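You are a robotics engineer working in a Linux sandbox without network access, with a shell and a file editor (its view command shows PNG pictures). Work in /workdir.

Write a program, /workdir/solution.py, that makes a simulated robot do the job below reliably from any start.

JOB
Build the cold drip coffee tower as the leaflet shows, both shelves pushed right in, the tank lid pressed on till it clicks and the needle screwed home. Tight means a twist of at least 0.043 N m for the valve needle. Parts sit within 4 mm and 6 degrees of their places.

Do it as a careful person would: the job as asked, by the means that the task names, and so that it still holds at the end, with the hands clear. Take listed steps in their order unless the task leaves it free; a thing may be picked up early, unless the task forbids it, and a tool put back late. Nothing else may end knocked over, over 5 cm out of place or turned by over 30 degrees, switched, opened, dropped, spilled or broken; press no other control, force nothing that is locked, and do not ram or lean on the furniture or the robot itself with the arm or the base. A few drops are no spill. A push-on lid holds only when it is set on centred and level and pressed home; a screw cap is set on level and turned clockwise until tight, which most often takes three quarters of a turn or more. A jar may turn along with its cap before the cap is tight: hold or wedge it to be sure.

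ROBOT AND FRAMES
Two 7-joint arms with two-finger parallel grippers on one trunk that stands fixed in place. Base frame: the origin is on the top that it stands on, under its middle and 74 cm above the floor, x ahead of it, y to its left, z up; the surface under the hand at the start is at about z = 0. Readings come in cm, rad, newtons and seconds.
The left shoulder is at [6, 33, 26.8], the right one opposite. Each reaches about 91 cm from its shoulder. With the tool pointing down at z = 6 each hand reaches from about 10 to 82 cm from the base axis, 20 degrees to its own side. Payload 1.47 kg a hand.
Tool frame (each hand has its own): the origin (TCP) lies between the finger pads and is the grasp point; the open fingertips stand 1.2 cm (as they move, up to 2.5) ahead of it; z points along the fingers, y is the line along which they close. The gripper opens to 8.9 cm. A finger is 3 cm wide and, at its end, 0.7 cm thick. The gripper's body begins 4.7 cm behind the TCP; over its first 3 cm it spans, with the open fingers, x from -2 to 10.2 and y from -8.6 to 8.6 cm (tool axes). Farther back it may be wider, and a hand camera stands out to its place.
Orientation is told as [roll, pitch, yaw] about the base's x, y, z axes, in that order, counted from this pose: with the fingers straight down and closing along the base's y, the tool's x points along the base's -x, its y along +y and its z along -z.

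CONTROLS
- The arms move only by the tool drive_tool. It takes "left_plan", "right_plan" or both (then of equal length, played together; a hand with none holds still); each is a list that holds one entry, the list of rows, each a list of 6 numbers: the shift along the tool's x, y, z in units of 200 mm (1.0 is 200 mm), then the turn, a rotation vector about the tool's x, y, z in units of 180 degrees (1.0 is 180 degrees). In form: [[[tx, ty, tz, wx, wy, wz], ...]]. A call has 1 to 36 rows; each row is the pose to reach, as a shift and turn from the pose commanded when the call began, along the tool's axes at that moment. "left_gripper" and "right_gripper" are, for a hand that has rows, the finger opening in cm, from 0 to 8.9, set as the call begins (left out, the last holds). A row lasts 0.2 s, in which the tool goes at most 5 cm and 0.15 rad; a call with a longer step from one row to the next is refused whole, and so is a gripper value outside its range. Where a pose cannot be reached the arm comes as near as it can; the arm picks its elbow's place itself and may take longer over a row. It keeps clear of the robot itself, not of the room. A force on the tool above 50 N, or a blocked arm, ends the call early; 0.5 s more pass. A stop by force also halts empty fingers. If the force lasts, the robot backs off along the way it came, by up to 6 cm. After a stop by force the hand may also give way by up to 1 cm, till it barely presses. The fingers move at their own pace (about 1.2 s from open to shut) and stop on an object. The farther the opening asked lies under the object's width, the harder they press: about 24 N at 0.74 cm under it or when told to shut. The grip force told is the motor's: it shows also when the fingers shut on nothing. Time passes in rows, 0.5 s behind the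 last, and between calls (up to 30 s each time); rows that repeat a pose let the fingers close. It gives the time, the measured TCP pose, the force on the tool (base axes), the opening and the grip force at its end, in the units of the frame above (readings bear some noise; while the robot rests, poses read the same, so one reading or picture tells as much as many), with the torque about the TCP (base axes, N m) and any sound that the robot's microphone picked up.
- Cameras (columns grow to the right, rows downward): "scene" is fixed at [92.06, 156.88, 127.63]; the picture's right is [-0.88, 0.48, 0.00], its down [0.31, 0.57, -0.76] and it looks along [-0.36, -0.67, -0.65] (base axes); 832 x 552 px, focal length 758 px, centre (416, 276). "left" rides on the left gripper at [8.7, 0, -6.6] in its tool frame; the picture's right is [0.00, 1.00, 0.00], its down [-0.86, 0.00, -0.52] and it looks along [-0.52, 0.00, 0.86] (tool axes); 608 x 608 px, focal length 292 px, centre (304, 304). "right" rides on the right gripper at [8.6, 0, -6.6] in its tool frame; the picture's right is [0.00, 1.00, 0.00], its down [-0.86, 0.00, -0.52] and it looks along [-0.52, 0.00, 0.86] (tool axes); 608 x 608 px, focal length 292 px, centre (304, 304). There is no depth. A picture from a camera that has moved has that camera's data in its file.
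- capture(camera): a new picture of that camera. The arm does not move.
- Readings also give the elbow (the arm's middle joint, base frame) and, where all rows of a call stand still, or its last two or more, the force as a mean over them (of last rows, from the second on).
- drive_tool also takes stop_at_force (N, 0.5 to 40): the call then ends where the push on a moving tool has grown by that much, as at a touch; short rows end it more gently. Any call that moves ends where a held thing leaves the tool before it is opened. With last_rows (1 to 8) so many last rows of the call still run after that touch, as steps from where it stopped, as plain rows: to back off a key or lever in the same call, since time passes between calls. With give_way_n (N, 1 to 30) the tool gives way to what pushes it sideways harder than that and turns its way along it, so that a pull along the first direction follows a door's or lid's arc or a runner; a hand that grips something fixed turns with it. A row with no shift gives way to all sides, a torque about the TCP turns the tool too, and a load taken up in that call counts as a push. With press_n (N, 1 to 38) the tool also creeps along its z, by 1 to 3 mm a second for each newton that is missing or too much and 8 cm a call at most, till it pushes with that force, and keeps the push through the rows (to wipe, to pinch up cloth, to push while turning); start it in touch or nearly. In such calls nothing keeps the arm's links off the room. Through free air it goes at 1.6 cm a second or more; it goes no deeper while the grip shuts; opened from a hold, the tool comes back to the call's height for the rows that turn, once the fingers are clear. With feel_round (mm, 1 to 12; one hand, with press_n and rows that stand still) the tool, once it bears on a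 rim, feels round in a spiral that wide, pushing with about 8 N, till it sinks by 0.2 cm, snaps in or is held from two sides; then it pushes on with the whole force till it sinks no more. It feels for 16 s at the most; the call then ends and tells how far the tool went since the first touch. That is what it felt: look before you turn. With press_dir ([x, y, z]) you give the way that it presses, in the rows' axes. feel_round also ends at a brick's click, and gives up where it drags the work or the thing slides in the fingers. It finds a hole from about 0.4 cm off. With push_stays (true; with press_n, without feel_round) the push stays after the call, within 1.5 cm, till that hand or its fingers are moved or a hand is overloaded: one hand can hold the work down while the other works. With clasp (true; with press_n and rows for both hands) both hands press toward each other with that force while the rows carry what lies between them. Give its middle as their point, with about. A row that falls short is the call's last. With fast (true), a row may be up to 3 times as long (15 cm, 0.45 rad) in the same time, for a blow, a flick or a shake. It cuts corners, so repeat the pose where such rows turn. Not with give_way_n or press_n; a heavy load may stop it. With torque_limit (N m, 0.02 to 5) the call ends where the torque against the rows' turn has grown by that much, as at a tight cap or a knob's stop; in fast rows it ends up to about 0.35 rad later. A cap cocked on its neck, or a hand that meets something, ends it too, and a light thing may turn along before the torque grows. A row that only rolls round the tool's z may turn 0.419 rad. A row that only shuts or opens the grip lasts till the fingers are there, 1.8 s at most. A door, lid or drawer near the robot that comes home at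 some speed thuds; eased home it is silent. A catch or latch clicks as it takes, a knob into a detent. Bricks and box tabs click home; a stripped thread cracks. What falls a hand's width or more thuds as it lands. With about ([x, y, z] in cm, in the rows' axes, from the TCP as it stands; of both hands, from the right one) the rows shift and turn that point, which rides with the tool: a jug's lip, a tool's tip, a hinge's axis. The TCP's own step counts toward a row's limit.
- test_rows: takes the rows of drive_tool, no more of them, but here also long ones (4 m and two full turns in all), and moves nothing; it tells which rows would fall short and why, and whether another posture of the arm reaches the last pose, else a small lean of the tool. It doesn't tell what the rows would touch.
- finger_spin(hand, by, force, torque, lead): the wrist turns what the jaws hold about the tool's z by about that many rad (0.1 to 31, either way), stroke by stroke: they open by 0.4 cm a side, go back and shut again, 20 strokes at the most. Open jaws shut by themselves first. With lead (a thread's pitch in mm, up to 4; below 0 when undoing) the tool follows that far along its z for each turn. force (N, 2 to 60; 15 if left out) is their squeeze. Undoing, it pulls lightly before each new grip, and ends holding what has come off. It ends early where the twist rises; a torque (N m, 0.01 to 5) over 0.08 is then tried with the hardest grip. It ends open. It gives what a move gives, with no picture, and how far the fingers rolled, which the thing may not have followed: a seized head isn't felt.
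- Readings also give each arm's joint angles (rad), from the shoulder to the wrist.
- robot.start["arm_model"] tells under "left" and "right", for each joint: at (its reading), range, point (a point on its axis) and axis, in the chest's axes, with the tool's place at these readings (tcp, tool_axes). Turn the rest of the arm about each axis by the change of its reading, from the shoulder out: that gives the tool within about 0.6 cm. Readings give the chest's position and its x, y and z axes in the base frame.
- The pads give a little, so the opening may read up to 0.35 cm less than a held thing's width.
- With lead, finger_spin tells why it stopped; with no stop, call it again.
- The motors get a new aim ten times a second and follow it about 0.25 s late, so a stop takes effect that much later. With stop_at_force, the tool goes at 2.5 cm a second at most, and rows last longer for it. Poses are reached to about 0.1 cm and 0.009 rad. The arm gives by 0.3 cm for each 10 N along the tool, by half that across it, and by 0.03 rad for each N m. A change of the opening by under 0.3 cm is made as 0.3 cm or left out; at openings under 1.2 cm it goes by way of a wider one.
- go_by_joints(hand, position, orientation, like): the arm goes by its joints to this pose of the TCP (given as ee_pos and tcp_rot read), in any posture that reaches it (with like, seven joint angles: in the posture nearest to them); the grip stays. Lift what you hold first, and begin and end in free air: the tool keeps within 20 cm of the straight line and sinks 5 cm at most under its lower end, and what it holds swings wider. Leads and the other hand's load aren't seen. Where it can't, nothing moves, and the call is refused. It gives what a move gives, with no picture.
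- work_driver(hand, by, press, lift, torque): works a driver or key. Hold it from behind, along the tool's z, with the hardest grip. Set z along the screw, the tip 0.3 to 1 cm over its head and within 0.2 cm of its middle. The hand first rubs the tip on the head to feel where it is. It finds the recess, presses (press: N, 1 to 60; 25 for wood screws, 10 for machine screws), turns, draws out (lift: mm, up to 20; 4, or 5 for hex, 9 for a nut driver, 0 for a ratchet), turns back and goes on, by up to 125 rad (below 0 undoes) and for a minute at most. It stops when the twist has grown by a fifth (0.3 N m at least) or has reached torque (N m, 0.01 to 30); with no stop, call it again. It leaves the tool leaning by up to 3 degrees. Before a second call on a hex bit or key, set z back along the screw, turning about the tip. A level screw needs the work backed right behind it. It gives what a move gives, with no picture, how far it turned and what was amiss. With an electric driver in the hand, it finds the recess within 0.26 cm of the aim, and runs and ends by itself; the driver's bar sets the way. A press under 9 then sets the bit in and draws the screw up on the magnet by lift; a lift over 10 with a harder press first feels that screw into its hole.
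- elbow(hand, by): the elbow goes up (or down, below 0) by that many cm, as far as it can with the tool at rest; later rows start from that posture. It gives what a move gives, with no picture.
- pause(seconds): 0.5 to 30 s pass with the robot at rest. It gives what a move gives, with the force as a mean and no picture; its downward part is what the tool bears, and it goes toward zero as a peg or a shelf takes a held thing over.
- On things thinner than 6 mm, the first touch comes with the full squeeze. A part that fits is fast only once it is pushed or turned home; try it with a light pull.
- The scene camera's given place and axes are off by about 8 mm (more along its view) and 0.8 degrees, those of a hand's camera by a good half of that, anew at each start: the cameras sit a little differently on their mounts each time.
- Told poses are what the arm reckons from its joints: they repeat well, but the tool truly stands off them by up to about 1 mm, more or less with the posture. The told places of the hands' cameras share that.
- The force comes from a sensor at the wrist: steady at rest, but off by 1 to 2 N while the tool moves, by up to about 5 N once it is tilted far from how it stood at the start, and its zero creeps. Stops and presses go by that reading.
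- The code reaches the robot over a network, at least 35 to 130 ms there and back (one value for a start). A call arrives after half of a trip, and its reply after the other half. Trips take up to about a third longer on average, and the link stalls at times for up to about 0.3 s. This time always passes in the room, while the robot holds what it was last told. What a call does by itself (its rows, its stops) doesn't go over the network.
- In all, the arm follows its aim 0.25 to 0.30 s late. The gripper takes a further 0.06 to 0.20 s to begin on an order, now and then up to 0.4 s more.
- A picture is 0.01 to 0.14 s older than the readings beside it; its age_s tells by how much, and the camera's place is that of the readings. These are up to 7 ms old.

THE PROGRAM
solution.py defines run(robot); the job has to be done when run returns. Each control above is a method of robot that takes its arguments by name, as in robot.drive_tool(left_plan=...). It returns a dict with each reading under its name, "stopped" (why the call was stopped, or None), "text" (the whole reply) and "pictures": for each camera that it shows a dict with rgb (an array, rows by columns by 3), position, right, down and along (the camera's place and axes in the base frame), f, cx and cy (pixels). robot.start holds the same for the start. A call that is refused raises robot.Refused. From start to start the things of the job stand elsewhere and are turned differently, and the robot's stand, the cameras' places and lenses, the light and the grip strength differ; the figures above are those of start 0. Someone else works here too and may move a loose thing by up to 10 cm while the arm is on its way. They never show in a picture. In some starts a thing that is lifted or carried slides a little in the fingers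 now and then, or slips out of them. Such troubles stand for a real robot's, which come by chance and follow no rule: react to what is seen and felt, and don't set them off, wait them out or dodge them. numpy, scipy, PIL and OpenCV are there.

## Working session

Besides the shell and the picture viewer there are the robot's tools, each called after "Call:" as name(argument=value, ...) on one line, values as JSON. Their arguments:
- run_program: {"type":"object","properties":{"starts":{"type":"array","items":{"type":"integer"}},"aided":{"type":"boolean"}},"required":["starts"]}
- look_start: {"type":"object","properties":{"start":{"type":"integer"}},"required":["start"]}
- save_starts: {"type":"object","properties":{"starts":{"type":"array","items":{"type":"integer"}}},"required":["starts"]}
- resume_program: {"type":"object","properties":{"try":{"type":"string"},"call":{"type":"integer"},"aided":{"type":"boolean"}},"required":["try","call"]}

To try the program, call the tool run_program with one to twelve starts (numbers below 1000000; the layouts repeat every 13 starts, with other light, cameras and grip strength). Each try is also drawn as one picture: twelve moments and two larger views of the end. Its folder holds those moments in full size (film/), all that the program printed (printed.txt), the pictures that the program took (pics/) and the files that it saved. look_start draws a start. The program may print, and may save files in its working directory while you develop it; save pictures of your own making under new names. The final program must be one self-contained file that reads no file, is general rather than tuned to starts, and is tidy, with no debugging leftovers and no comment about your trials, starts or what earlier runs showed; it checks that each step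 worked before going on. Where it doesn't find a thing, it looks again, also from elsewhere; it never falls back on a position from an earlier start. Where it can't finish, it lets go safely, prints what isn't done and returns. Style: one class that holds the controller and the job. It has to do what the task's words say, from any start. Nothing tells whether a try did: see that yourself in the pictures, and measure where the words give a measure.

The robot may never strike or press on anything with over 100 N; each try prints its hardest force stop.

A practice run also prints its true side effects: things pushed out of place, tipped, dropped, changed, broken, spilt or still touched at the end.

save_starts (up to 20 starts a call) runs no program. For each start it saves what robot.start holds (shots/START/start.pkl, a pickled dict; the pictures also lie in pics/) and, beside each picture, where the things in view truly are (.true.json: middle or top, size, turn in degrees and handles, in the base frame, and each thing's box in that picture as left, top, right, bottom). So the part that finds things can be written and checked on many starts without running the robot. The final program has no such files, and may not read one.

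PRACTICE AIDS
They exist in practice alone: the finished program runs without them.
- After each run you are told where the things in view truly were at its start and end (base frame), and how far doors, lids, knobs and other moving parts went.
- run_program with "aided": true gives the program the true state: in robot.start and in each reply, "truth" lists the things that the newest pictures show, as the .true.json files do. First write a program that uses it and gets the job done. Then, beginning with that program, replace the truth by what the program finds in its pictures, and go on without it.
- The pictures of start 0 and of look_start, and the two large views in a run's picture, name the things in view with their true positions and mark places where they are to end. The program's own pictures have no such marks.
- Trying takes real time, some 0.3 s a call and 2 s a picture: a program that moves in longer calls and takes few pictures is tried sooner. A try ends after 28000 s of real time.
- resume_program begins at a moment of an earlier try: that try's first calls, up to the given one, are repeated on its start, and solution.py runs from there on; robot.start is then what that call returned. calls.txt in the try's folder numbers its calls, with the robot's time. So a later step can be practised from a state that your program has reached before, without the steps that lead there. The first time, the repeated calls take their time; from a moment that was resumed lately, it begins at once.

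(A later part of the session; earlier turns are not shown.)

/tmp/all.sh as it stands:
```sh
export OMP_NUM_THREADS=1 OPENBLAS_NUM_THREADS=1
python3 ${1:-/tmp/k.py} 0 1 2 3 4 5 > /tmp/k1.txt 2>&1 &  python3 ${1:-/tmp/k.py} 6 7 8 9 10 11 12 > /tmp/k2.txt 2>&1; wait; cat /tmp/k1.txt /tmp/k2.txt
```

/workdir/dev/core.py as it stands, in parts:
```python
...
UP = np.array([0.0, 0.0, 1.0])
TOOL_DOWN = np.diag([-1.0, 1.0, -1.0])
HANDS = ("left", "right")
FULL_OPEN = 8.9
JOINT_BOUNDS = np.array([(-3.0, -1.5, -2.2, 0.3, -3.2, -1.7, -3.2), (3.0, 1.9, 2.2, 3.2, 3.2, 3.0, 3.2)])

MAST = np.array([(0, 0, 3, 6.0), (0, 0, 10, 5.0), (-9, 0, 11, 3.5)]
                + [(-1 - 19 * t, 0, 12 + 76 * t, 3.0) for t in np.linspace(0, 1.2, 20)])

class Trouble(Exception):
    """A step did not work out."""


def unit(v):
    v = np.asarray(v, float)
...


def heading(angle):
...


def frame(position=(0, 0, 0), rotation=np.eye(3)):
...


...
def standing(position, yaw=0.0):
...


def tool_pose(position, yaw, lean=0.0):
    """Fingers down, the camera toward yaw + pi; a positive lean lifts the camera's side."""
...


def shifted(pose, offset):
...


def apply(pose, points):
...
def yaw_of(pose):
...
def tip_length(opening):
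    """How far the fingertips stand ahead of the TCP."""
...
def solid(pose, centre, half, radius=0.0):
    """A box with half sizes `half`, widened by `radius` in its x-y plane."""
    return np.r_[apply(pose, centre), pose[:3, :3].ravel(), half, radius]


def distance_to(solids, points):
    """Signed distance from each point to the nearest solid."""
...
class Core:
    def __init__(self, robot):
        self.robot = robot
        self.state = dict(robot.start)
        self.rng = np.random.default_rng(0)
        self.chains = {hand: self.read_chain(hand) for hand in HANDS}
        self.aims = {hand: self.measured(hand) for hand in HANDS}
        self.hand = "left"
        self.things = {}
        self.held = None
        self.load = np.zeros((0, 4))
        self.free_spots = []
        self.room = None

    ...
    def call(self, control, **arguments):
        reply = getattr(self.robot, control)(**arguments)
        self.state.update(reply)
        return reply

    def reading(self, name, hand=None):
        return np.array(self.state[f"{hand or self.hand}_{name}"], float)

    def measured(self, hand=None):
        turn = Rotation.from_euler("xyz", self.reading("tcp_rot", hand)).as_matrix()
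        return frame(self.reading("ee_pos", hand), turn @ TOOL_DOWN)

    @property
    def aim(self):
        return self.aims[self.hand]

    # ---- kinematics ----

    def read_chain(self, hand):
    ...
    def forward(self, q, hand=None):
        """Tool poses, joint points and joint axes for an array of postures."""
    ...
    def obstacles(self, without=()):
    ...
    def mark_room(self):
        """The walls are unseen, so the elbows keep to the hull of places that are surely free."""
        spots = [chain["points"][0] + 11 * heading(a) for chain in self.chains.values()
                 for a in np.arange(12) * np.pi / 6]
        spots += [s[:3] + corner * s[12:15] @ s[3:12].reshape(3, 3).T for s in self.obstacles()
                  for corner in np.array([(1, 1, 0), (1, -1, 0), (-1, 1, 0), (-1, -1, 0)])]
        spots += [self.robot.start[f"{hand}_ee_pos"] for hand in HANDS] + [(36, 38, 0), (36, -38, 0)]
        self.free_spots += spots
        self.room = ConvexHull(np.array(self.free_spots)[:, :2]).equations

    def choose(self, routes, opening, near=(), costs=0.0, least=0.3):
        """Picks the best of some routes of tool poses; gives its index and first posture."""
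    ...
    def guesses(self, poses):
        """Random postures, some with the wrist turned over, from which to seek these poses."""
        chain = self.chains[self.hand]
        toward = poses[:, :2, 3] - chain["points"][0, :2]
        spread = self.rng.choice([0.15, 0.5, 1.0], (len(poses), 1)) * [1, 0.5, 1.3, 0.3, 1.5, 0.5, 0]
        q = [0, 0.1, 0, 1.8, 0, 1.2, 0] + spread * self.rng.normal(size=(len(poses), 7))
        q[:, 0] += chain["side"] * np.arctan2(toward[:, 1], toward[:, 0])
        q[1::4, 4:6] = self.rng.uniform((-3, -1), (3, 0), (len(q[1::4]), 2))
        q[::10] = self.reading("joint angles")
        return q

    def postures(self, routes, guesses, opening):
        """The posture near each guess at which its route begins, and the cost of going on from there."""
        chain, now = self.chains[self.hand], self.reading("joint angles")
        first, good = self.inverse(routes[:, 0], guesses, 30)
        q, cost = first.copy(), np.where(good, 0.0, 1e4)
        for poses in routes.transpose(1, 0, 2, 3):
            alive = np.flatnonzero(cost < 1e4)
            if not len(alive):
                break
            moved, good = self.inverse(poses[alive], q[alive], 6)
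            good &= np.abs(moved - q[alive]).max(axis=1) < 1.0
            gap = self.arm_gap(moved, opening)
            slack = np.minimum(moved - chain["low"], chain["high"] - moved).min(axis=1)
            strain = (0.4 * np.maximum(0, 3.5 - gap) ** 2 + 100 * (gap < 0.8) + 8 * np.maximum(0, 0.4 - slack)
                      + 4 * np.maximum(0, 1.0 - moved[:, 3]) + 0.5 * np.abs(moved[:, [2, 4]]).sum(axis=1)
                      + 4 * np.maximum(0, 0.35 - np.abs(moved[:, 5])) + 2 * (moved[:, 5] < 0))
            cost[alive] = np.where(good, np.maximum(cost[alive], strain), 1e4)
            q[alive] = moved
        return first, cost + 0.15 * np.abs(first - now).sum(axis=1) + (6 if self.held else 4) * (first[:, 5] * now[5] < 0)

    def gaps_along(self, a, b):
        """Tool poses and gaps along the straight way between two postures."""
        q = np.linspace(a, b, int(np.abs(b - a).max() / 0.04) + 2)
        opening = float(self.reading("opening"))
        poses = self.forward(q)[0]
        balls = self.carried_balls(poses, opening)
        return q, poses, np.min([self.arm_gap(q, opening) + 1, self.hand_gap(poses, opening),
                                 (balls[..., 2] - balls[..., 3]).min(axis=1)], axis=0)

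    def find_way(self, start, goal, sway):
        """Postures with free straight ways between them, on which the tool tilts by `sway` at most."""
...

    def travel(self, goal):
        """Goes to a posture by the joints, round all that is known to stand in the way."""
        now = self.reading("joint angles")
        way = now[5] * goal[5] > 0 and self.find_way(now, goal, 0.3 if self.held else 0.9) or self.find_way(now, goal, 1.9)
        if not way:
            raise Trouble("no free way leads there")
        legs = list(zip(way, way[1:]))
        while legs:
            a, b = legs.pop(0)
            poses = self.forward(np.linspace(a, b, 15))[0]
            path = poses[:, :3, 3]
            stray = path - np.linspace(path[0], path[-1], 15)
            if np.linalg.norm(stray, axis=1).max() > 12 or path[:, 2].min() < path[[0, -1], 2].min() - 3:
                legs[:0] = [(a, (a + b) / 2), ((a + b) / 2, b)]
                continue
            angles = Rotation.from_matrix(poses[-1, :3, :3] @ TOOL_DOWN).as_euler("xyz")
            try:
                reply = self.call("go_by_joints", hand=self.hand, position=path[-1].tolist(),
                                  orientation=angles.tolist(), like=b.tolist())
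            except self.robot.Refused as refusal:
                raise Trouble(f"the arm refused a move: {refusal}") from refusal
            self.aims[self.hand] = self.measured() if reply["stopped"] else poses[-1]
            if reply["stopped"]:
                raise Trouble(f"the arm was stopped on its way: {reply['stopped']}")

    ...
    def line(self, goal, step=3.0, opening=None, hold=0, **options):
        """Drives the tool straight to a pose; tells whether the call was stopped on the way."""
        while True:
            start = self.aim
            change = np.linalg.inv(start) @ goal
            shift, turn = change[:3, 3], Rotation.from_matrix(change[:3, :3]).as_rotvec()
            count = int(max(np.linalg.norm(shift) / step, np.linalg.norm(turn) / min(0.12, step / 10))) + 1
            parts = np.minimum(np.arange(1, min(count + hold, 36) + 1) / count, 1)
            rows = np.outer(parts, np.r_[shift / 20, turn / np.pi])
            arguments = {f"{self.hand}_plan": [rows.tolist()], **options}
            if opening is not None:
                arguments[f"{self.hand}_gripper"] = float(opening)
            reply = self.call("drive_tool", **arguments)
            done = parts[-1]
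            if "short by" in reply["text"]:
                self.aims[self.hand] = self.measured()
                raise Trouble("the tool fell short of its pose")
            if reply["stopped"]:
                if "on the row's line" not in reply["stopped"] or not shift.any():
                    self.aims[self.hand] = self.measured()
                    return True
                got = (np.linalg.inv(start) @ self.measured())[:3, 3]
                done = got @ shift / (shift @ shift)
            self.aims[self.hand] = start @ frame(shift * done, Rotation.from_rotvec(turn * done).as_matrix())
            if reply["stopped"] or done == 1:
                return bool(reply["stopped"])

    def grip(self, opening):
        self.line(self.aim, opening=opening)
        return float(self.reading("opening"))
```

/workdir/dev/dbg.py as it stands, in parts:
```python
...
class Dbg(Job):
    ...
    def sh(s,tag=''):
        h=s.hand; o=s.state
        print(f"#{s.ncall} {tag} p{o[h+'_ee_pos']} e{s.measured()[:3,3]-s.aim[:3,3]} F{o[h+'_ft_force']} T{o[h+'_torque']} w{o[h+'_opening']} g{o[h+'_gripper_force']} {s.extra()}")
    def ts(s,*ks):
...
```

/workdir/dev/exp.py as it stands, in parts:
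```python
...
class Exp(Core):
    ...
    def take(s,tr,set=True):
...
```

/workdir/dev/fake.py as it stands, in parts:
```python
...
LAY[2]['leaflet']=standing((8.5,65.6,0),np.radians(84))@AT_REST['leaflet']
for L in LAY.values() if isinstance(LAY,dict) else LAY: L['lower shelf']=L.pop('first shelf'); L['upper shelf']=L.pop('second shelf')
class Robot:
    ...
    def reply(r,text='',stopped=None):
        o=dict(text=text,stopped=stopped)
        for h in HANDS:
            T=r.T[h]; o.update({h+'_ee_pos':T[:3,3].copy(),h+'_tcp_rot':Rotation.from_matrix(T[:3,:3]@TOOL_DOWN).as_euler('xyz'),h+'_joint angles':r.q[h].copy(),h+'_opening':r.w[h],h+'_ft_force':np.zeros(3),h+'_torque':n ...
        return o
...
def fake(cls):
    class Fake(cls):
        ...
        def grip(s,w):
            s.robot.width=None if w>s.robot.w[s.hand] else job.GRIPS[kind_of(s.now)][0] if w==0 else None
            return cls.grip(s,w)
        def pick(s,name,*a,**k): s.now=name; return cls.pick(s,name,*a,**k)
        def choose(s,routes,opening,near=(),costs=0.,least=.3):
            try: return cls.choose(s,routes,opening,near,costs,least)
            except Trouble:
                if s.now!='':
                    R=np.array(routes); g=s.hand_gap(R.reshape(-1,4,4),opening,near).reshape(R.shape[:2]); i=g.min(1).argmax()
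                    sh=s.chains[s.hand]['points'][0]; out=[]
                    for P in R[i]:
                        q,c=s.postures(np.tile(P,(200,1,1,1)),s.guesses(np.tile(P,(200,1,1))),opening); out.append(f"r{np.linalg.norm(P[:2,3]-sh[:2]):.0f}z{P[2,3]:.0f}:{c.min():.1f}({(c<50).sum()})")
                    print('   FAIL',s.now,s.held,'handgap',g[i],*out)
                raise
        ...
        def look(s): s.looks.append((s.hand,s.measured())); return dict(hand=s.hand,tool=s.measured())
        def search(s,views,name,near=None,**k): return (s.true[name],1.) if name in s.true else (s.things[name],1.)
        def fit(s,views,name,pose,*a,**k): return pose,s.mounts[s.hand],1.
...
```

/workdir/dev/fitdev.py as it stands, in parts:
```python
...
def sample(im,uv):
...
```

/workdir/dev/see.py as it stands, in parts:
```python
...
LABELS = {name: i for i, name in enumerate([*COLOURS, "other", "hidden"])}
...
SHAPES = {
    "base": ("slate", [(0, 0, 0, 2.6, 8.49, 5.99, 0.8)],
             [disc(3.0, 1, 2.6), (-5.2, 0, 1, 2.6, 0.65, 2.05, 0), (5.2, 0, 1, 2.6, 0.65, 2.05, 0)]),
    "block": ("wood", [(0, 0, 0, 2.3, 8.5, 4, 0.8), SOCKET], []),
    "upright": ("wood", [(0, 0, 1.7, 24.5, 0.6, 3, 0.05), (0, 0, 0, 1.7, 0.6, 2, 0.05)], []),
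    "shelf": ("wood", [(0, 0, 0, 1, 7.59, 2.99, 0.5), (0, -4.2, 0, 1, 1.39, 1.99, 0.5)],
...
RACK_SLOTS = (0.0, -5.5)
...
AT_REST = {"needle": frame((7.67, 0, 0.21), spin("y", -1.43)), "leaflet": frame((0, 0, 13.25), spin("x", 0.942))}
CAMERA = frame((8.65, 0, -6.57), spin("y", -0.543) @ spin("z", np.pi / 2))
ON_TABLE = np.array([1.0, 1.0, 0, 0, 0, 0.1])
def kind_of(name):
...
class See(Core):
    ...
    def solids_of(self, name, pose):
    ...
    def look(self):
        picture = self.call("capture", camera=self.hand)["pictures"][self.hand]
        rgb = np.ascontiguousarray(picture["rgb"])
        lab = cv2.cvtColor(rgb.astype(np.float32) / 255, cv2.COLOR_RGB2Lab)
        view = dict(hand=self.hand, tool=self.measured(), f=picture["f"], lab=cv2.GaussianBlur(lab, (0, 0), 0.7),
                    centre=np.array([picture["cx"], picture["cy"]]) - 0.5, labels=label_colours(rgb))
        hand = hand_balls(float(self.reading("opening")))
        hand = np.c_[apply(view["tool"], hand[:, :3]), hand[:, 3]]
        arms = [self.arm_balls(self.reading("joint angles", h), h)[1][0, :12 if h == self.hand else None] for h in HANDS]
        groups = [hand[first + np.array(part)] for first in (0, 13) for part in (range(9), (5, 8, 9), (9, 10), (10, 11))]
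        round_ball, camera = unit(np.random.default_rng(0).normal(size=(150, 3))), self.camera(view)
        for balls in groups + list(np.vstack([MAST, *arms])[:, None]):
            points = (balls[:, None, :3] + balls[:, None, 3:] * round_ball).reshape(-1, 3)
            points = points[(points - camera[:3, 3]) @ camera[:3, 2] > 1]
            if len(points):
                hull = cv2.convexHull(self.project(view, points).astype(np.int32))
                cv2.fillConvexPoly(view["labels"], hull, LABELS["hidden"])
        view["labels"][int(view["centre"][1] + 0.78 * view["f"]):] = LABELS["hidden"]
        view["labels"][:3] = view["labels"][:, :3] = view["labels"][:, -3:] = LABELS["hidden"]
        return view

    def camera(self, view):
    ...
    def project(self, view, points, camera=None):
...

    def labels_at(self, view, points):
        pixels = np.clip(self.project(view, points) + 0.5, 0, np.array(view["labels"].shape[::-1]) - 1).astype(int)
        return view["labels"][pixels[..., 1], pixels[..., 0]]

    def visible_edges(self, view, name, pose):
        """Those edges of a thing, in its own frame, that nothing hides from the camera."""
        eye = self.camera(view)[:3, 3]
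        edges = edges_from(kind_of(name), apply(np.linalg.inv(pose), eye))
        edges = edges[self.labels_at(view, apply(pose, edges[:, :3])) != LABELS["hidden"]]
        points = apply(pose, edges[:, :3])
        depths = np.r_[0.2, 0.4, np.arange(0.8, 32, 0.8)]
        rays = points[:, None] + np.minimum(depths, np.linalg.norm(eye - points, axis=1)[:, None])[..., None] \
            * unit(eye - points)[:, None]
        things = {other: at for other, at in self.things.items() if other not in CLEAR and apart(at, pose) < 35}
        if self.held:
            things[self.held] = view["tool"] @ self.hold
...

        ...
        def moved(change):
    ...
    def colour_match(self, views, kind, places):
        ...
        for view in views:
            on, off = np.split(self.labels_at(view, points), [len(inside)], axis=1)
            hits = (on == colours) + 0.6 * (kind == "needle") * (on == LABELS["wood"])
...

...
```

View /tmp/a.png

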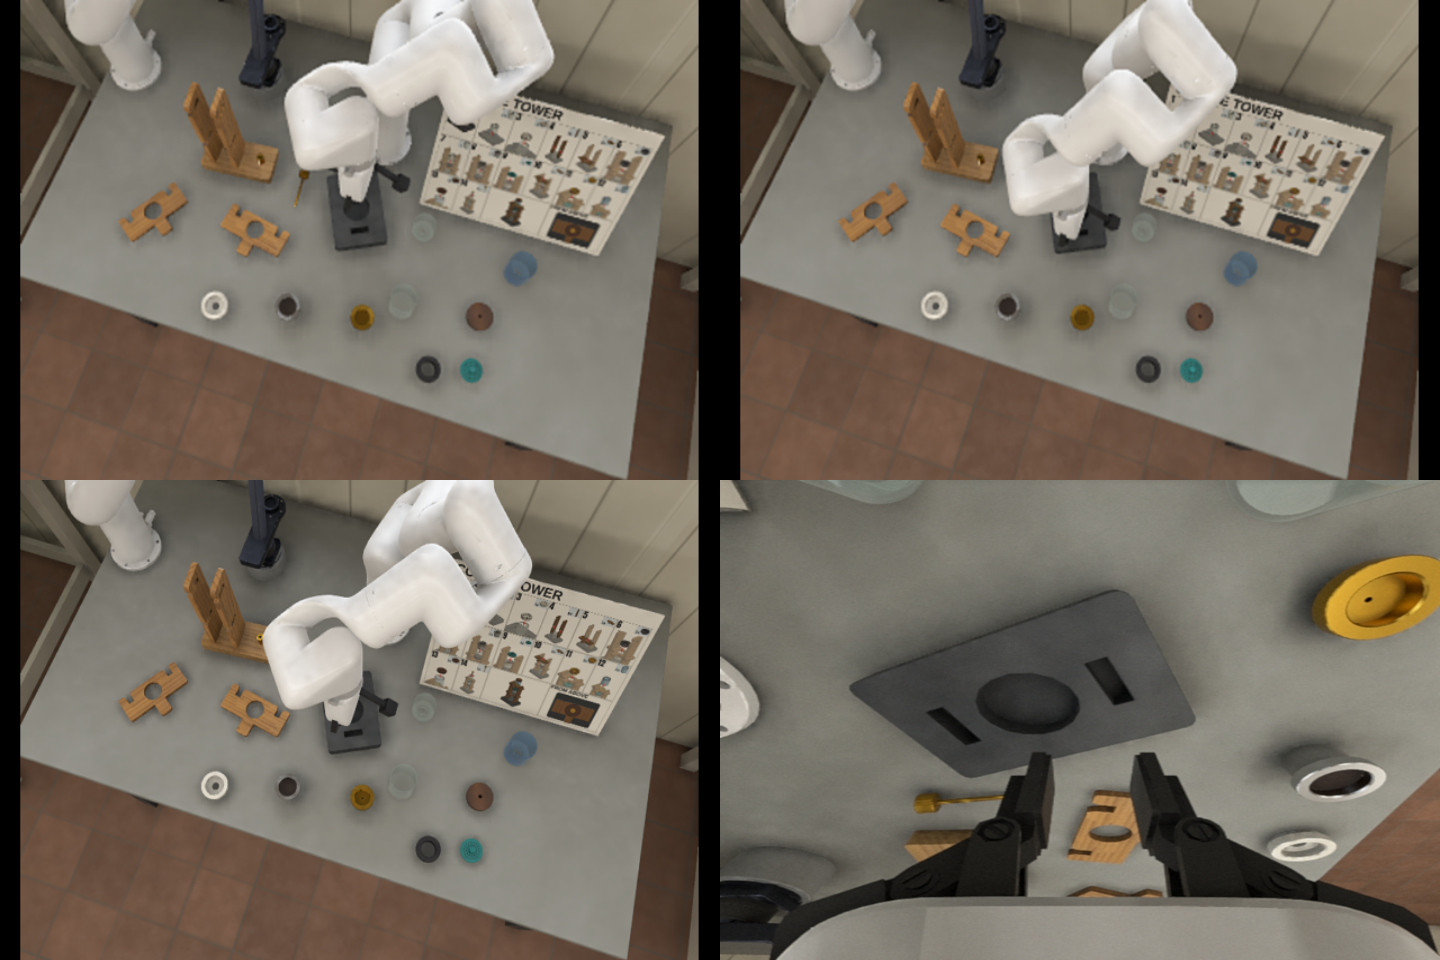

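```bash
cd /workdir; cp -r dev dev_old1; python3 - <<'E'
s=open('dev/core.py').read()
def rep(a,b,cnt=1):
    global s
    assert s.count(a)>=1,a
    s=s.replace(a,b)
rep("np.array([(-3.0, -1.5, -2.2, 0.3, -3.2, -1.7, -3.2), (3.0, 1.9, 2.2, 3.2, 3.2, 3.0, 3.2)])","np.array([(-3.0, -1.05, -1.6, 0.3, -2.4, 0.0, -3.2), (3.0, 1.9, 1.6, 3.2, 2.4, 3.0, 3.2)])")
rep('''class Trouble(Exception):
    """A step did not work out."""


''','')
rep("Trouble","RuntimeError")
rep('''"""Random postures, some with the wrist turned over, from which to seek these poses."""''','''"""Random postures from which to seek these poses."""''')
rep("        q[1::4, 4:6] = self.rng.uniform((-3, -1), (3, 0), (len(q[1::4]), 2))\n","")
rep("[1, 0.5, 1.3, 0.3, 1.5, 0.5, 0]","[1, 0.4, 0.9, 0.3, 0.9, 0.4, 0]")
rep(" + 4 * np.maximum(0, 0.35 - np.abs(moved[:, 5])) + 2 * (moved[:, 5] < 0))",")") if False else None
rep('''
                      + 4 * np.maximum(0, 0.35 - np.abs(moved[:, 5])) + 2 * (moved[:, 5] < 0))''',")")
rep(" + (6 if self.held else 4) * (first[:, 5] * now[5] < 0)","")
rep("(balls[..., 2] - balls[..., 3]).min(axis=1)], axis=0)","(balls[..., 2] - balls[..., 3]).min(axis=1) - 5.5], axis=0)")
rep('''        reply = getattr(self.robot, control)(**arguments)
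        self.state.update(reply)
        return reply
''','''        try:
            reply = getattr(self.robot, control)(**arguments)
        except self.robot.Refused as refusal:
            raise RuntimeError(f"the robot refused a move: {refusal}") from refusal
        self.state.update(reply)
        if reply.get("stopped"):
            self.aims[self.hand] = self.measured()
            if self.held and "left the tool" in reply["stopped"]:
                self.lose()
        return reply

    def lose(self):
        """Notes that the held thing is gone, and where to look for it."""
        self.astray[self.held] = self.measured()[:3, 3] * [1, 1, 0]
        self.held, self.load = None, np.zeros((0, 4))
        raise RuntimeError("it slipped out of the fingers")
''')
rep("        self.held = None\n        self.load","        self.astray = {}\n        self.held = None\n        self.load")
a=s.index("    def travel(self, goal):"); b=s.index("    def grip(self, opening):")
s=s[:a]+'''    def travel(self, way):
        """Goes through some postures by the joints, in legs that keep near their straight lines."""
        legs = list(zip(way, way[1:]))
        while legs:
            a, b = legs.pop(0)
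            poses = self.forward(np.linspace(a, b, 15))[0]
            path = poses[:, :3, 3]
            stray = path - np.linspace(path[0], path[-1], 15)
            if np.linalg.norm(stray, axis=1).max() > 12 or path[:, 2].min() < path[[0, -1], 2].min() - 3:
                legs[:0] = [(a, (a + b) / 2), ((a + b) / 2, b)]
                continue
            angles = Rotation.from_matrix(poses[-1, :3, :3] @ TOOL_DOWN).as_euler("xyz")
            reply = self.call("go_by_joints", hand=self.hand, position=path[-1].tolist(),
                              orientation=angles.tolist(), like=b.tolist())
            if reply["stopped"]:
                raise RuntimeError(f"the arm was stopped on its way: {reply['stopped']}")
            self.aims[self.hand] = poses[-1]

    def go(self, routes, opening, near=(), costs=0.0, least=0.3):
        """Goes round all known things to the first pose of the best route; gives that route's index."""
        costs = costs + np.zeros(len(routes))
        for sway in (0.3, 0.4, 0.6):
            index, posture = self.choose(routes, opening, near, costs, least)
            way = self.find_way(self.reading("joint angles"), posture, sway if self.held else 3 * sway)
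            if way:
                self.travel(way)
                return index
            costs[index] += 3
        raise RuntimeError("no free way leads there")

    def line(self, goal, step=3.0, opening=None, hold=0, **limits):
        """Drives the tool straight to a pose; tells whether one of the limits stopped it on the way."""
        while True:
            start = self.aim
            change = np.linalg.inv(start) @ goal
            shift, turn = change[:3, 3], Rotation.from_matrix(change[:3, :3]).as_rotvec()
            count = int(max(np.linalg.norm(shift) / step, np.linalg.norm(turn) / min(0.12, step / 10))) + 1
            parts = np.minimum(np.arange(1, min(count + hold, 36) + 1) / count, 1)
            rows = np.outer(parts, np.r_[shift / 20, turn / np.pi])
            arguments = {f"{self.hand}_plan": [rows.tolist()], **limits}
            if opening is not None:
                arguments[f"{self.hand}_gripper"] = float(opening)
            reply = self.call("drive_tool", **arguments)
            stopped, done = reply["stopped"] or "", parts[-1]
            if "left the tool" in stopped:
                continue
            if "short by" in reply["text"] or stopped and not limits:
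                self.aims[self.hand] = self.measured()
                raise RuntimeError(f"the tool fell short of its pose {stopped}")
            if stopped:
                if "on the row's line" not in stopped or not shift.any():
                    return True
                done = (np.linalg.inv(start) @ self.measured())[:3, 3] @ shift / (shift @ shift)
            self.aims[self.hand] = start @ frame(shift * done, Rotation.from_rotvec(turn * done).as_matrix())
            if stopped or done == 1:
                return bool(stopped)

'''+s[b:]
rep('''        self.free_spots = []
''','')
rep('''        self.free_spots += spots
        self.room = ConvexHull(np.array(self.free_spots)[:, :2]).equations''','''        self.room = ConvexHull(np.array(spots)[:, :2]).equations''')
open('dev/core.py','w').write(s)

s=open('dev/see.py').read()
rep('''        for balls in groups + list(np.vstack([MAST, *arms])[:, None]):
            points = (balls[:, None, :3] + balls[:, None, 3:] * round_ball).reshape(-1, 3)
            points = points[(points - camera[:3, 3]) @ camera[:3, 2] > 1]
            if len(points):
                hull = cv2.convexHull(self.project(view, points).astype(np.int32))
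                cv2.fillConvexPoly(view["labels"], hull, LABELS["hidden"])
        view["labels"][int(view["centre"][1] + 0.78 * view["f"]):] = LABELS["hidden"]
        view["labels"][:3] = view["labels"][:, :3] = view["labels"][:, -3:] = LABELS["hidden"]
        return view
''','''        covers = [(0.0, balls) for balls in groups]
        covers += [(np.linalg.norm(ball[:3] - camera[:3, 3]), ball[None]) for ball in np.vstack([MAST, *arms])]
        sight = view["sight"] = np.full(rgb.shape[:2], np.inf, np.float32)
        for distance, balls in sorted(covers, key=lambda cover: -cover[0]):
            points = (balls[:, None, :3] + balls[:, None, 3:] * round_ball).reshape(-1, 3)
            points = points[(points - camera[:3, 3]) @ camera[:3, 2] > 1]
            if len(points):
                cv2.fillConvexPoly(sight, cv2.convexHull(self.project(view, points).astype(np.int32)), distance)
        sight[int(view["centre"][1] + 0.78 * view["f"]):] = sight[:3] = sight[:, :3] = sight[:, -3:] = 0
        view["labels"][sight < np.inf] = LABELS["hidden"]
        return view
''')
rep('''    def labels_at(self, view, points):
        pixels = np.clip(self.project(view, points) + 0.5, 0, np.array(view["labels"].shape[::-1]) - 1).astype(int)
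        return view["labels"][pixels[..., 1], pixels[..., 0]]
''','''    def sample(self, view, layer, points):
        pixels = np.clip(self.project(view, points) + 0.5, 0, np.array(view[layer].shape[::-1]) - 1).astype(int)
        return view[layer][pixels[..., 1], pixels[..., 0]]
''')
rep('''        edges = edges[self.labels_at(view, apply(pose, edges[:, :3])) != LABELS["hidden"]]
        points = apply(pose, edges[:, :3])
''','''        points = apply(pose, edges[:, :3])
        in_sight = self.sample(view, "sight", points) > np.linalg.norm(points - eye, axis=1)
        edges, points = edges[in_sight], points[in_sight]
''')
rep("self.labels_at(view, points)",'self.sample(view, "labels", points)')
open('dev/see.py','w').write(s)
rep_core=open('dev/core.py').read().replace("    return np.r_[apply(pose, centre), pose[:3, :3].ravel(), half, radius]","    return np.r_[apply(pose, centre), np.linalg.inv(pose[:3, :3]).T.ravel(), half, radius]")
open('dev/core.py','w').write(rep_core)
E
cat > dev/job.py <<'E'
from see import *

TURNS = np.arange(12) * np.pi / 6
# Width between the pads, and the height of the fingertips over the part's foot.
GRIPS = {"carafe": (5.76, 4.4), "ring": (5.76, 0.88), "collar": (5.18, 1.2), "glass": (4.96, 4.5),
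         "basket": (5.34, 2.2), "plate": (1.3, 1.05), "nozzle": (5.18, 1.25), "tank": (5.76, 4.2),
         "lid": (5.78, 0.78), "upright": (1.2, 20.7), "shelf": (2.78, 0.28), "needle": (2.36, 0)}
COLLAR_SQUEEZE = 3.6
UPRIGHTS = {"first upright": 5.2, "second upright": -5.2}
SHELVES = {"lower shelf": 10.67, "upper shelf": 22.2}
# What each round part sits on, and how deep it goes in there.
SEATS = {"carafe": ("base", 1.78), "ring": ("carafe", 0.8), "collar": ("lower shelf", 0.8), "glass": ("collar", 1.6),
         "basket": ("glass", 3.0), "plate": ("basket", 0.6), "nozzle": ("upper shelf", 1.15), "tank": ("nozzle", 1.1),
         "lid": ("tank", 0.7), "needle": ("lid", 5.3)}
ORDER = ["carafe", "ring", *UPRIGHTS, "lower shelf", "collar", "glass", "basket", "plate", "upper shelf", "nozzle",
         "tank", "lid", "needle"]
LOOSE = [*SHELVES, *SEATS]
TIGHT_TWIST = 0.06


def aimed(point, yaw, lean, seen):
    """The tool pose whose camera has a point at the place `seen` in its own frame."""
    pose = tool_pose((0, 0, 0), yaw, lean)
    return shifted(pose, np.asarray(point) - apply(pose @ CAMERA, seen))


def height_of(name):
    return max(slab[3] for slab in SHAPES[kind_of(name)][1])


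def grasps_of(kind):
    """Tool poses in a part's own frame, each with its cost."""
    width, tips = GRIPS[kind]
    back = frame((0, 0, -tip_length(COLLAR_SQUEEZE if kind == "collar" else width)))
    if kind == "upright":
        return [(tool_pose(UP * tips, yaw) @ back, 0) for yaw in (np.pi / 2, -np.pi / 2)]
    if kind == "shelf":
        return [(tool_pose((0, -5.2, tips + 0.8 * (lean - 0.1)), side * np.pi / 2, -side * lean) @ back, 20 * lean - side)
                for lean in (0.1, 0.3) for side in (1, -1)]
    if kind == "needle":
        return [(tool_pose(UP * 7.75, np.pi, -angle) @ back @ frame((0.5, 0, deep)), cost)
                for angle, deep, cost in ((0.55, 0.48, 1), (0.8, 0.6, 0), (1.05, 0.76, 1), (1.3, 0.95, 2), (1.55, 0.8, 4))]
    offset = frame((1.05 * (kind == "collar"), 0, 0))
    return [(tool_pose(UP * tips, yaw, lean) @ back @ offset, 25 * lean) for lean in (0, 0.2, 0.4) for yaw in TURNS]


def balls_round(name):
    """Spheres that cover a thing, in its own frame."""
    balls = []
    for x, y, low, high, half_x, half_y, _ in SHAPES[kind_of(name)][1]:
        radius = min(half_x, half_y, max((high - low) / 2, 1.0))
        along = [np.linspace(-half + radius, half - radius, int(np.ceil(half / radius))) if half > radius else [0]
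                 for half in (half_x, half_y, (high - low) / 2)]
        balls += [(x + i, y + j, (low + high) / 2 + k, 1.1 * radius) for i in along[0] for j in along[1] for k in along[2]]
    return np.array(balls)


class Job(See):
    def __init__(self, robot):
        super().__init__(robot)
        self.built = ["base"]
        self.ways_out = []
        self.table = None
        self.mark_room()

    def note(self, *a):
        pass

    # ---- finding things ----

    def reach_to(self, points):
        """How far points lie from the axis of the working arm."""
        return np.linalg.norm(np.asarray(points)[..., :2] - self.chains[self.hand]["points"][0, :2], axis=-1)

    def view_point(self, point, distance, lowest, yaws=TURNS, costs=np.zeros(12)):
        """Looks at a point from about that distance, with the TCP no lower than `lowest`."""
        options = [(aimed(point, yaw, lean, distance * unit((0, -0.25, 1))), cost + 2 * abs(lean - 0.3))
                   for yaw, cost in zip(yaws, costs) for lean in (0, 0.2, 0.4, 0.6, 0.8)]
        poses = np.array([shifted(pose, UP * max(0, lowest - pose[2, 3])) for pose, _ in options])
        costs = np.array([cost for _, cost in options]) + 0.5 * np.maximum(0, 20 - self.reach_to(poses[:, :3, 3]))
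        try:
            self.go(poses[:, None], FULL_OPEN, costs=costs, least=2.5)
        except RuntimeError:
            return []
        return [self.look()]

    def find(self, name, views, near=None, least=0.3):
        pose, merit = self.search(views, name, near)
        self.note("search", name, merit, pose)
        if merit > least:
            self.things[name] = pose
            self.astray.pop(name, None)
        return merit > least

    def hunt(self, name, last):
        """Looks for a thing round the place where it last was, then all round the table."""
        self.things.pop(name, None)
        self.astray[name] = last
        middle, views = self.things["base"][:3, 3] if "base" in self.things else last, []
        spots = [(last, 30, TURNS[:6]), (last, 40, TURNS[6:])]
        spots += [(middle + radius * heading(angle), 50, TURNS) for radius in (22, 48) for angle in TURNS[1::2]]
        for spot, distance, yaws in spots:
            view = self.view_point(spot, distance, 0.7 * distance, yaws)
            views += view
            if view and self.find(name, view, least=0.45):
                return
        if not self.find(name, views):
            raise RuntimeError(f"the {name} is nowhere to be seen")

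    def calibrate(self, views):
        """Measures the base together with the camera's place on the hand."""
        for reach in (1.5, 0.5):
            self.things["base"], self.mounts[self.hand], found = self.fit(
                views, "base", self.things["base"], ON_TABLE, reach, mount_slack=np.repeat([0.5, 0.01], 3))
        self.note("calibrated", found, self.things["base"], self.mounts[self.hand][:3, 3])
        return found > 0.6

    def swap_hands(self):
        self.hand = HANDS[self.hand == "left"]

    def park(self):
        """Takes the arm up and out of the other arm's way."""
        shoulder = self.chains[self.hand]["points"][0]
        side, bearings = np.sign(shoulder[1]), (0.8, 0.5, 0.2, -0.1)
        self.go([[tool_pose(shoulder * [1, 1, 0] + 42 * UP + 30 * heading(side * a), side * a + turn)]
                 for a in bearings for turn in (2, 3, 4)], FULL_OPEN, costs=np.repeat([0, 2, 4, 6], 3), least=4)

    def survey(self):
        """Finds all things; the arm nearer to the base is to build."""
        views = []
        for self.hand in HANDS:
            self.line(shifted(self.aim, UP * (42 - self.aim[2, 3])))
        for self.hand, side in zip(HANDS, (1, -1)):
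            self.go([[aimed((36, side * 30, 0), side * np.pi / 2, 0.54, (0, 0, 54))]], FULL_OPEN)
            views.append(self.look())
        for name in ("rack", "leaflet", "base"):
            self.find(name, views)
        if "base" not in self.things:
            self.hunt("base", np.array([40.0, 0, 0]))
        self.mark_room()
        base = self.things["base"][:3, 3]
        self.hand = HANDS[int(base[1] > 0)]
        self.park()
        self.swap_hands()
        views = [view for view in views if view["hand"] == self.hand]
        for angle in TURNS[::2]:
            views += self.view_point(base + 30 * heading(angle), 50, 36)
        self.calibrate(views)
        if self.find("leaflet", views, least=0.1):
            self.find("leaflet", views + self.view_point(self.things["leaflet"][:3, 3], 50, 36), least=0.1)
        for name in [name for name in ["rack", *LOOSE] if not self.find(name, views)]:
            self.hunt(name, base)
        self.mark_room()
        feet = [pose[:3, 3] for pose in self.things.values()] + [chain["points"][0] for chain in self.chains.values()]
        self.table = ConvexHull(np.array(feet)[:, :2]).equations
        self.things["block"] = self.things.pop("rack")
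        for name, x in zip(UPRIGHTS, RACK_SLOTS):
            self.things[name] = self.things["block"] @ frame((x, 0, 0.6))
        return views

    def measure_base(self, views=()):
        """Measures the base from close by on all sides, and settles which side is its front."""
        for _ in range(3):
            close, aside = [], np.array([0, -0.3, 0.3, -0.6, 0.6])
            for yaw in TURNS[::3]:
                close += self.view_point(self.things["base"][:3, 3] + 2.6 * UP, 22, 11, yaw + aside, 3 * np.abs(aside))
            if self.find("base", close, self.things["base"][:3, 3]) and self.calibrate([*views, *close]):
                return self.choose_front()
            views = ()
            self.hunt("base", self.things["base"][:3, 3])
        raise RuntimeError("the base could not be measured")

    def refit(self, view, name, slack, reach=0.3):
        """Measures a thing anew near its known place; tells whether it is there."""
        before = self.things[name]
        pose, _, found = self.fit([view], name, before, slack, reach)
        self.note("refit", name, found, pose[:3, 3] - before[:3, 3], pose)
        if found > 0.5:
            self.things[name] = pose
        return found > 0.5

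    # ---- handling ----

    def settle(self, goal):
        """Drives to a pose; gives the correction for what the arm still stood off it."""
        self.line(goal, hold=2)
        error = goal @ np.linalg.inv(self.measured())
        self.line(error @ goal, hold=2)
        return error

    def back_out(self):
        while self.ways_out:
            self.line(self.ways_out.pop(), step=2)

    def let_go(self, opening):
        self.things[self.held] = self.measured() @ self.hold
        self.held, self.load = None, np.zeros((0, 4))
        self.grip(opening)

    def locate(self, name):
        """Measures a part that is to be picked; looks for it anew if it has left its place."""
        view, last = self.look(), self.things[name][:3, 3]
        turned, raised = name not in SEATS or name == "needle", last[2] > 0.7
        if self.refit(view, name, [1, 1, 0.5 * raised, 0, 0, 0.1 * turned], 0.5):
            return True
        self.back_out()
        if name in UPRIGHTS:
            block = self.things["block"]
            self.hunt("block", block[:3, 3])
            for upright in set(UPRIGHTS) - set(self.built):
                self.things[upright] = self.things["block"] @ np.linalg.inv(block) @ self.things[upright]
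        elif not self.find(name, [view], last, 0.45):
            self.hunt(name, last * [1, 1, 0])
        return False

    def pick(self, name):
        kind = kind_of(name)
        grasps, costs = zip(*grasps_of(kind))
        width, lift = GRIPS[kind][0], 6 if name in UPRIGHTS else 9
        opening, squeeze = min(width + 2.2, FULL_OPEN), COLLAR_SQUEEZE if name == "collar" else 0
        for _ in range(5):
            if name in self.astray:
                self.hunt(name, self.astray[name])
            self.grip(opening)
            routes = [[shifted(self.things[name] @ grasp, UP * z) for z in (lift, lift / 2, 0)] for grasp in grasps]
            grasp = grasps[self.go(routes, opening, [name], np.array(costs))]
            if not self.locate(name):
                continue
            self.ways_out = [shifted(self.things[name] @ grasp, UP * lift)]
            self.line(shifted(self.things[name] @ grasp, UP * 4))
            blocked = self.line(self.things[name] @ grasp, step=0.5, hold=2, stop_at_force=6)
            if name not in UPRIGHTS and not self.locate(name):
                continue
            miss = (np.linalg.inv(self.things[name] @ grasp) @ self.measured())[:3, 3]
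            if np.abs(miss[:2]).max() > 0.15 and not blocked:
                self.line(self.things[name] @ grasp, step=0.5, hold=2)
            if abs(miss[2]) < 0.25 and abs(self.grip(squeeze) - (squeeze or width)) < 0.45:
                self.note("grip", name, self.reading("opening"), self.reading("gripper_force"), miss)
                self.take_hold(name, grasp)
                self.line(shifted(self.aim, UP * 2.5), step=0.4)
                return self.back_out()
            self.note("missed", name, miss, self.reading("opening"))
            self.grip(opening)
            self.back_out()
        raise RuntimeError("it could not be gripped")

    def take_hold(self, name, grasp):
        hold, balls = np.linalg.inv(self.measured()) @ self.things.pop(name), balls_round(name)
        self.held, self.hold = name, shifted(hold, (0, -(hold @ grasp)[1, 3], 0))
        self.load = np.c_[apply(self.hold, balls[:, :3]), balls[:, 3]]

    def check_hold(self, view):
        """Measures how the held thing sits in the fingers, where it may have slid."""
        tool, opening = view["tool"], float(self.reading("opening"))
        if opening < (COLLAR_SQUEEZE if self.held == "collar" else GRIPS[kind_of(self.held)][0]) - 0.7:
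            self.lose()
        squash = np.diag([1, opening / GRIPS["collar"][0] if self.held == "collar" else 1, 1, 1])
        firm = [0.3, 0.05, 0.005, 0.01, 0.1 if self.held in UPRIGHTS else 0.002, 0.01]
        fits = [self.fit([view], self.held, tool @ squash @ self.hold, slack, reach, tool)
                for slack, reach in ((firm, 0.3), ([0.5, 0.05, 0.5, 0.01, 0.1, 0.01], 0.7))]
        for pose, _, found in fits:
            change = np.linalg.inv(tool) @ pose @ np.linalg.inv(squash @ self.hold)
            self.note("hold", self.held, found, change[:3, 3], np.degrees(Rotation.from_matrix(change[:3, :3]).as_rotvec()))
        pose, _, found = fits[int(fits[1][2] > fits[0][2] + 0.1)]
        if found < 0.4:
            raise RuntimeError("it does not sit in the fingers as it should")
        self.hold = np.linalg.inv(tool) @ pose @ np.linalg.inv(squash @ self.hold) @ self.hold

    def lower(self, place, depth, stride=0.11):
        """Lowers the held thing into a place, feeling round for the way in."""
        goal = place @ np.linalg.inv(self.hold)
        self.line(shifted(goal, UP * (self.aim[2, 3] - goal[2, 3])))
        self.ways_out.append(self.aim)
        self.line(shifted(goal, UP * (depth + 2)))
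        if self.line(shifted(goal, UP * (depth + 0.35)), step=0.4, stop_at_force=4):
            raise RuntimeError("something is in its way")
        goal = self.settle(shifted(goal, UP * (depth + 0.35))) @ goal
        for x, y in ((0, 0), (1, 0), (-1, 0), (0, 1), (0, -1), (2, 0), (-2, 0)):
            aside = stride * apply(standing((0, 0, 0), yaw_of(goal)), (x, y, 0))
            self.line(shifted(goal, aside + UP * (depth + 0.35)), step=0.5)
            self.line(shifted(goal, aside - 0.4 * UP), step=0.1, stop_at_force=3)
            high = (self.measured() @ self.hold)[2, 3] - place[2, 3]
            self.note("lowered", (x, y), high, self.reading("ft_force"))
            if high < min(0.35, depth / 2):
                return
            self.line(shifted(goal, aside + UP * (depth + 0.35)), step=0.5)
        raise RuntimeError("it does not go in")

    def table_spots(self, middle, spacing):
        """Points of a grid round `middle` that are surely on the table."""
        spots = middle * [1, 1, 0] + spacing * np.array([(i, j, 0) for i in range(-12, 13) for j in range(-12, 13)])
        return spots[(spots[:, :2] @ self.table[:, :2].T + self.table[:, 2]).max(axis=1) < 1]

    def set_down(self, builder):
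        """Puts the held part on a free spot that the building arm reaches well."""
        name, spots = self.held, self.table_spots(self.things["base"][:3, 3], 3.5)
        if name in UPRIGHTS:
            return self.plant(name, "block", RACK_SLOTS[list(UPRIGHTS).index(name)], 0.6)
        reach = np.linalg.norm(spots[:, :2] - self.chains[builder]["points"][0, :2], axis=1)
        tower = min(self.things.get("new base", self.things["base"]), self.things["base"], key=id)
        costs = (0.3 * np.maximum(0, np.abs(reach - 42) - 10) + 0.3 * np.maximum(0, self.reach_to(spots) - 60)
                 + np.maximum(0, 10 - distance_to(self.obstacles(), spots + UP))
                 + 0.5 * np.maximum(0, 22 - np.linalg.norm(spots - tower[:3, 3], axis=1)))
        best = np.argsort(costs)[:12]
        places = [standing(spots[i], yaw) @ AT_REST.get(name, np.eye(4)) for i in best for yaw in TURNS[::2]]
        routes = [[shifted(place @ np.linalg.inv(self.hold), UP * z) for z in (9, 4, 0)] for place in places]
        index = self.go(routes, FULL_OPEN, costs=np.repeat(costs[best], 6), least=1.5)
        self.ways_out = [self.aim]
        self.line(routes[index][1])
        self.line(shifted(routes[index][2], -0.4 * UP), step=0.25, stop_at_force=3)
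        self.let_go(GRIPS[kind_of(name)][0] + 2)
        self.things[name] = places[index]
        self.back_out()

    def fetch(self, name):
        """The other arm brings over a part that the building arm cannot take."""
        builder = self.hand
        self.park()
        self.swap_hands()
        try:
            self.pick(name)
            self.set_down(builder)
        finally:
            self.back_out()
            self.park()
            self.hand = builder

    # ---- the base ----

    def make_room(self):
        """Slides the base outward if it stands too near the arm to build on; tells whether it did."""
        base = self.things["base"]
        if self.reach_to(base[:3, 3]) > 27:
            return False
        balls, options = balls_round("base"), []
        for spot in self.table_spots(base[:3, 3], 1.5):
            swept = apply(base, balls[:, :3]) + np.linspace(0.3, 1, 6)[:, None, None] * (spot - base[:3, 3])
            blocking, cost = [], 0.2 * np.linalg.norm(spot - base[:3, 3]) + 0.5 * max(0, 33 - self.reach_to(spot))
            for name, pose in self.things.items():
                shape = self.solids_of(name, pose)
                near = distance_to(shape, spot + 2 * UP) < (0 if name in ORDER[:2] else 11)
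                if name != "base" and (near or distance_to(shape, swept).min() < 2.8):
                    blocking.append(name)
            if self.reach_to(spot) > 27.5 and set(blocking) <= set(LOOSE):
                options.append((cost + 3 * len(blocking), blocking, spot))
        if not options:
            return False
        _, blocking, spot = min(options, key=lambda option: option[0])
        self.note("site", spot, blocking)
        self.things["new base"] = shifted(base, spot - base[:3, 3])
        for name in blocking:
            self.pick(name)
            self.set_down(self.hand)
        del self.things["new base"]
        self.drag_base(spot)
        return True

    def drag_base(self, spot):
        """Pulls the base to a spot by its hollow, with the edge of the shut fingers."""
        self.grip(0)
        for _ in range(3):
            start = self.things["base"][:3, 3]
            toward = unit(spot - start)
            yaw, tips = np.arctan2(toward[1], toward[0]), UP * (1.2 + tip_length(0))
            routes = [[tool_pose(point + tips, yaw + turn) for point in
                       (start + 9 * UP, start, spot + 1.45 * toward, spot + 9 * UP)] for turn in (0, np.pi)]
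            above, inside, end, clear = routes[self.go(routes, 0, ["base"])]
            if not self.locate("base"):
                continue
            self.ways_out = [above]
            self.line(shifted(inside, 2.5 * UP))
            if not self.line(inside, step=0.4, stop_at_force=5):
                self.line(end, step=0.5, stop_at_force=25)
                self.line(shifted(self.aim, -1.45 * toward), step=0.5)
                self.things["base"] = shifted(self.things["base"], self.aim[:3, 3] - inside[:3, 3])
                return self.line(shifted(self.aim, 9 * UP))
            self.back_out()
        raise RuntimeError("the base could not be moved")

    def shelf_route(self, base, name, hold):
        goal = base @ frame(UP * SHELVES[name]) @ np.linalg.inv(hold)
        return [shifted(goal, -out * base[:3, 1]) for out in (9, 4.5, 0)]

    def choose_front(self):
        """The base is the same from both sides: the front is where the shelves go in with most room."""
        sides = [self.things["base"] @ standing((0, 0, 0), yaw) for yaw in (0, np.pi)]
        hold = np.linalg.inv(grasps_of("shelf")[0][0])
        for base in sorted(sides, key=lambda side: abs(self.reach_to(apply(side, (0, -10, 0))) - 45)):
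            try:
                for name in SHELVES:
                    self.choose([self.shelf_route(base, name, hold)], GRIPS["shelf"][0], UPRIGHTS)
            except RuntimeError:
                continue
            self.things["base"] = base
            return
        raise RuntimeError("the shelves cannot be pushed in from either side")

    # ---- building ----

    def line_up(self, places, depth, top, back, near):
        """Goes to where the held thing and its support are seen together; gives the best of some places."""
        routes = []
        for place in places:
            goal = place @ np.linalg.inv(self.hold)
            above = shifted(goal, UP * (top + 3 - place[2, 3]))
            routes.append([shifted(above, -back * heading(yaw_of(goal))), above, shifted(goal, UP * depth), goal])
        place = places[self.go(routes, float(self.reading("opening")), near, least=-0.5)]
        self.ways_out = [self.aim]
        view = self.look()
        self.check_hold(view)
        return place, view

    def check_support(self, view, name, slack):
        if not self.refit(view, name, slack):
            if self.built == ["base"]:
                self.measure_base()
            raise RuntimeError(f"the {name} is not where it was")

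    def seat_of(self, name):
        support, depth = SEATS[name]
        return self.things[support][:3, 3] + UP * (height_of(support) - depth)

    def stack(self, name):
        """Sets a round part into the one below it."""
        support, depth = SEATS[name]
        between = name in ("collar", "glass", "basket", "plate", "nozzle")
        yaws = yaw_of(self.things["base"]) - yaw_of(np.linalg.inv(self.hold)) + TURNS[::6 if between else 1]
        top = max(self.things[part][2, 3] + height_of(part) for part in self.built)
        near = [part for part in self.built if part not in UPRIGHTS or name == "collar"]
        place, view = self.line_up([standing(self.seat_of(name), yaw) for yaw in yaws], depth, top,
                                   0 if name == "needle" else 6, near)
        self.check_support(view, support, [0.15, 0.15, 0, 0, 0, 0])
        place[:3, 3] = self.seat_of(name)
        self.lower(place, depth, 0.3 if name == "needle" else 0.11)
        self.let_go(GRIPS[name][0] + 1.0)
        self.things[name] = shifted(place, -1.1 * UP * (name == "needle"))
        self.back_out()
        self.check_seat(self.look(), name, [0.3, 0.3, 0.3, 0, 0, 0])

    def check_seat(self, view, name, slack):
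        place = self.things[name]
        if not self.refit(view, name, slack):
            self.astray[name] = self.things.pop(name)[:3, 3] * [1, 1, 0]
            raise RuntimeError("it is not to be seen in its place")
        if np.abs(self.things[name] - place)[:3, 3].max() > 0.35:
            raise RuntimeError("it does not sit right")

    def plant(self, name, support="base", x=None, foot=0.9):
        """Stands an upright in a slot of the base, or back in the parts block."""
        slot = frame((UPRIGHTS[name] if x is None else x, 0, foot))
        _, view = self.line_up([self.things[support] @ slot], 1.7, height_of(support), 0, [support, "carafe", "ring"])
        self.check_support(view, support, [0.05, 0.05, 0, 0, 0, 0.002])
        self.lower(self.things[support] @ slot, 1.7)
        self.let_go(3.0)
        self.things[name], self.ways_out = self.things[support] @ slot, []
        self.line(shifted(self.aim, UP * 7))
        self.check_seat(self.look(), name, [0.2, 0.2, 0.3, 0, 0, 0.02])

    def slide(self, name):
        """Pushes a shelf into the slots of the uprights, a little higher or lower where it sticks."""
        base = self.things["base"]
        inward = base[:3, 1]
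        self.go([self.shelf_route(base, name, self.hold)], GRIPS["shelf"][0], self.built)
        self.check_hold(self.look())
        out, _, goal = self.shelf_route(base, name, self.hold)
        self.line(shifted(goal, -6.8 * inward))
        self.ways_out = [out]
        if self.line(shifted(goal, -4.3 * inward), step=0.3, stop_at_force=4):
            raise RuntimeError("it does not go between the uprights")
        error = self.settle(shifted(goal, -4.3 * inward))
        for rise in (0, 0.08, -0.08, 0.16, -0.16):
            goal = error @ self.shelf_route(base, name, self.hold)[-1]
            self.line(shifted(self.aim, UP * (goal[2, 3] + rise - self.aim[2, 3])))
            self.line(shifted(goal, rise * UP + 0.25 * inward), step=0.12, stop_at_force=4)
            self.check_hold(self.look())
            self.note("slid", rise, (np.linalg.inv(base) @ self.measured() @ self.hold)[:3, 3], self.reading("ft_force") @ base[:3, :3])
            if (np.linalg.inv(base) @ self.measured() @ self.hold)[1, 3] > -0.1:
                break
            self.line(shifted(self.aim, -0.8 * inward), step=0.2)
        else:
            raise RuntimeError("it sticks in the slots")
        self.let_go(4.5)
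        self.things[name], self.ways_out = base @ frame(UP * (SHELVES[name] - 0.03)), []
        self.line(shifted(self.aim, 1.5 * UP - 5 * inward))
        self.check_seat(self.look(), name, [0.1, 0.3, 0.05, 0, 0, 0.02])

    def press_lid(self):
        """Presses the lid on with the shut fingers, harder each time, till it snaps."""
        self.grip(0)
        touches = [tool_pose(self.things["lid"][:3, 3] + UP * (1.6 + tip_length(0)), yaw) for yaw in TURNS]
        touch = touches[self.go([[shifted(pose, 3 * UP), pose] for pose in touches], 0, ["lid"])]
        self.ways_out = [self.aim]
        self.line(shifted(touch, 0.7 * UP))
        self.line(shifted(touch, -0.6 * UP), step=0.1, stop_at_force=3)
        heard = any(self.call("drive_tool", **{f"{self.hand}_plan": [[[0] * 6] * 4]}, press_n=force).get("heard")
                    for force in (10, 16, 22, 30, 38))
        self.aims[self.hand] = self.measured()
        self.back_out()
        if not heard:
            raise RuntimeError("it did not click")
        self.things["lid"] = standing(self.seat_of("lid"))

    def screw_needle(self):
        """Screws the needle home in short strokes, pressing so that the tank holds against the twist."""
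        self.grip(4.0)
        level = self.things["lid"][2, 3] + 1.6 + 0.9 + tip_length(GRIPS["needle"][0])
        axis = self.things["needle"][:3, 3] * [1, 1, 0] + UP * level
        routes = [[tool_pose(axis + 3 * UP, yaw)] + [tool_pose(axis, yaw + turn) for turn in (0, 0.7, 0, -0.7)] for yaw in TURNS]
        yaw = TURNS[self.go(routes, 4.0, ["needle", "lid"])]
        self.ways_out = [self.aim]
        self.check_support(self.look(), "needle", [0.1, 0.1, 0.3, 0, 0, 0])
        axis[:2] = self.things["needle"][:2, 3]
        if self.line(tool_pose(axis, yaw), step=0.3, stop_at_force=4):
            raise RuntimeError("the fingers do not go round its head")
        press, tight = 0.35, 0
        for _ in range(45):
            self.line(tool_pose(axis, yaw + 0.7))
            self.grip(0)
            self.line(tool_pose(axis - press * UP, yaw - 0.7), hold=3)
            loaded, pushing = self.reading("torque")[2], self.reading("ft_force")
            self.line(tool_pose(axis, yaw - 0.7), opening=3.6, hold=3)
            twist = loaded - self.reading("torque")[2]
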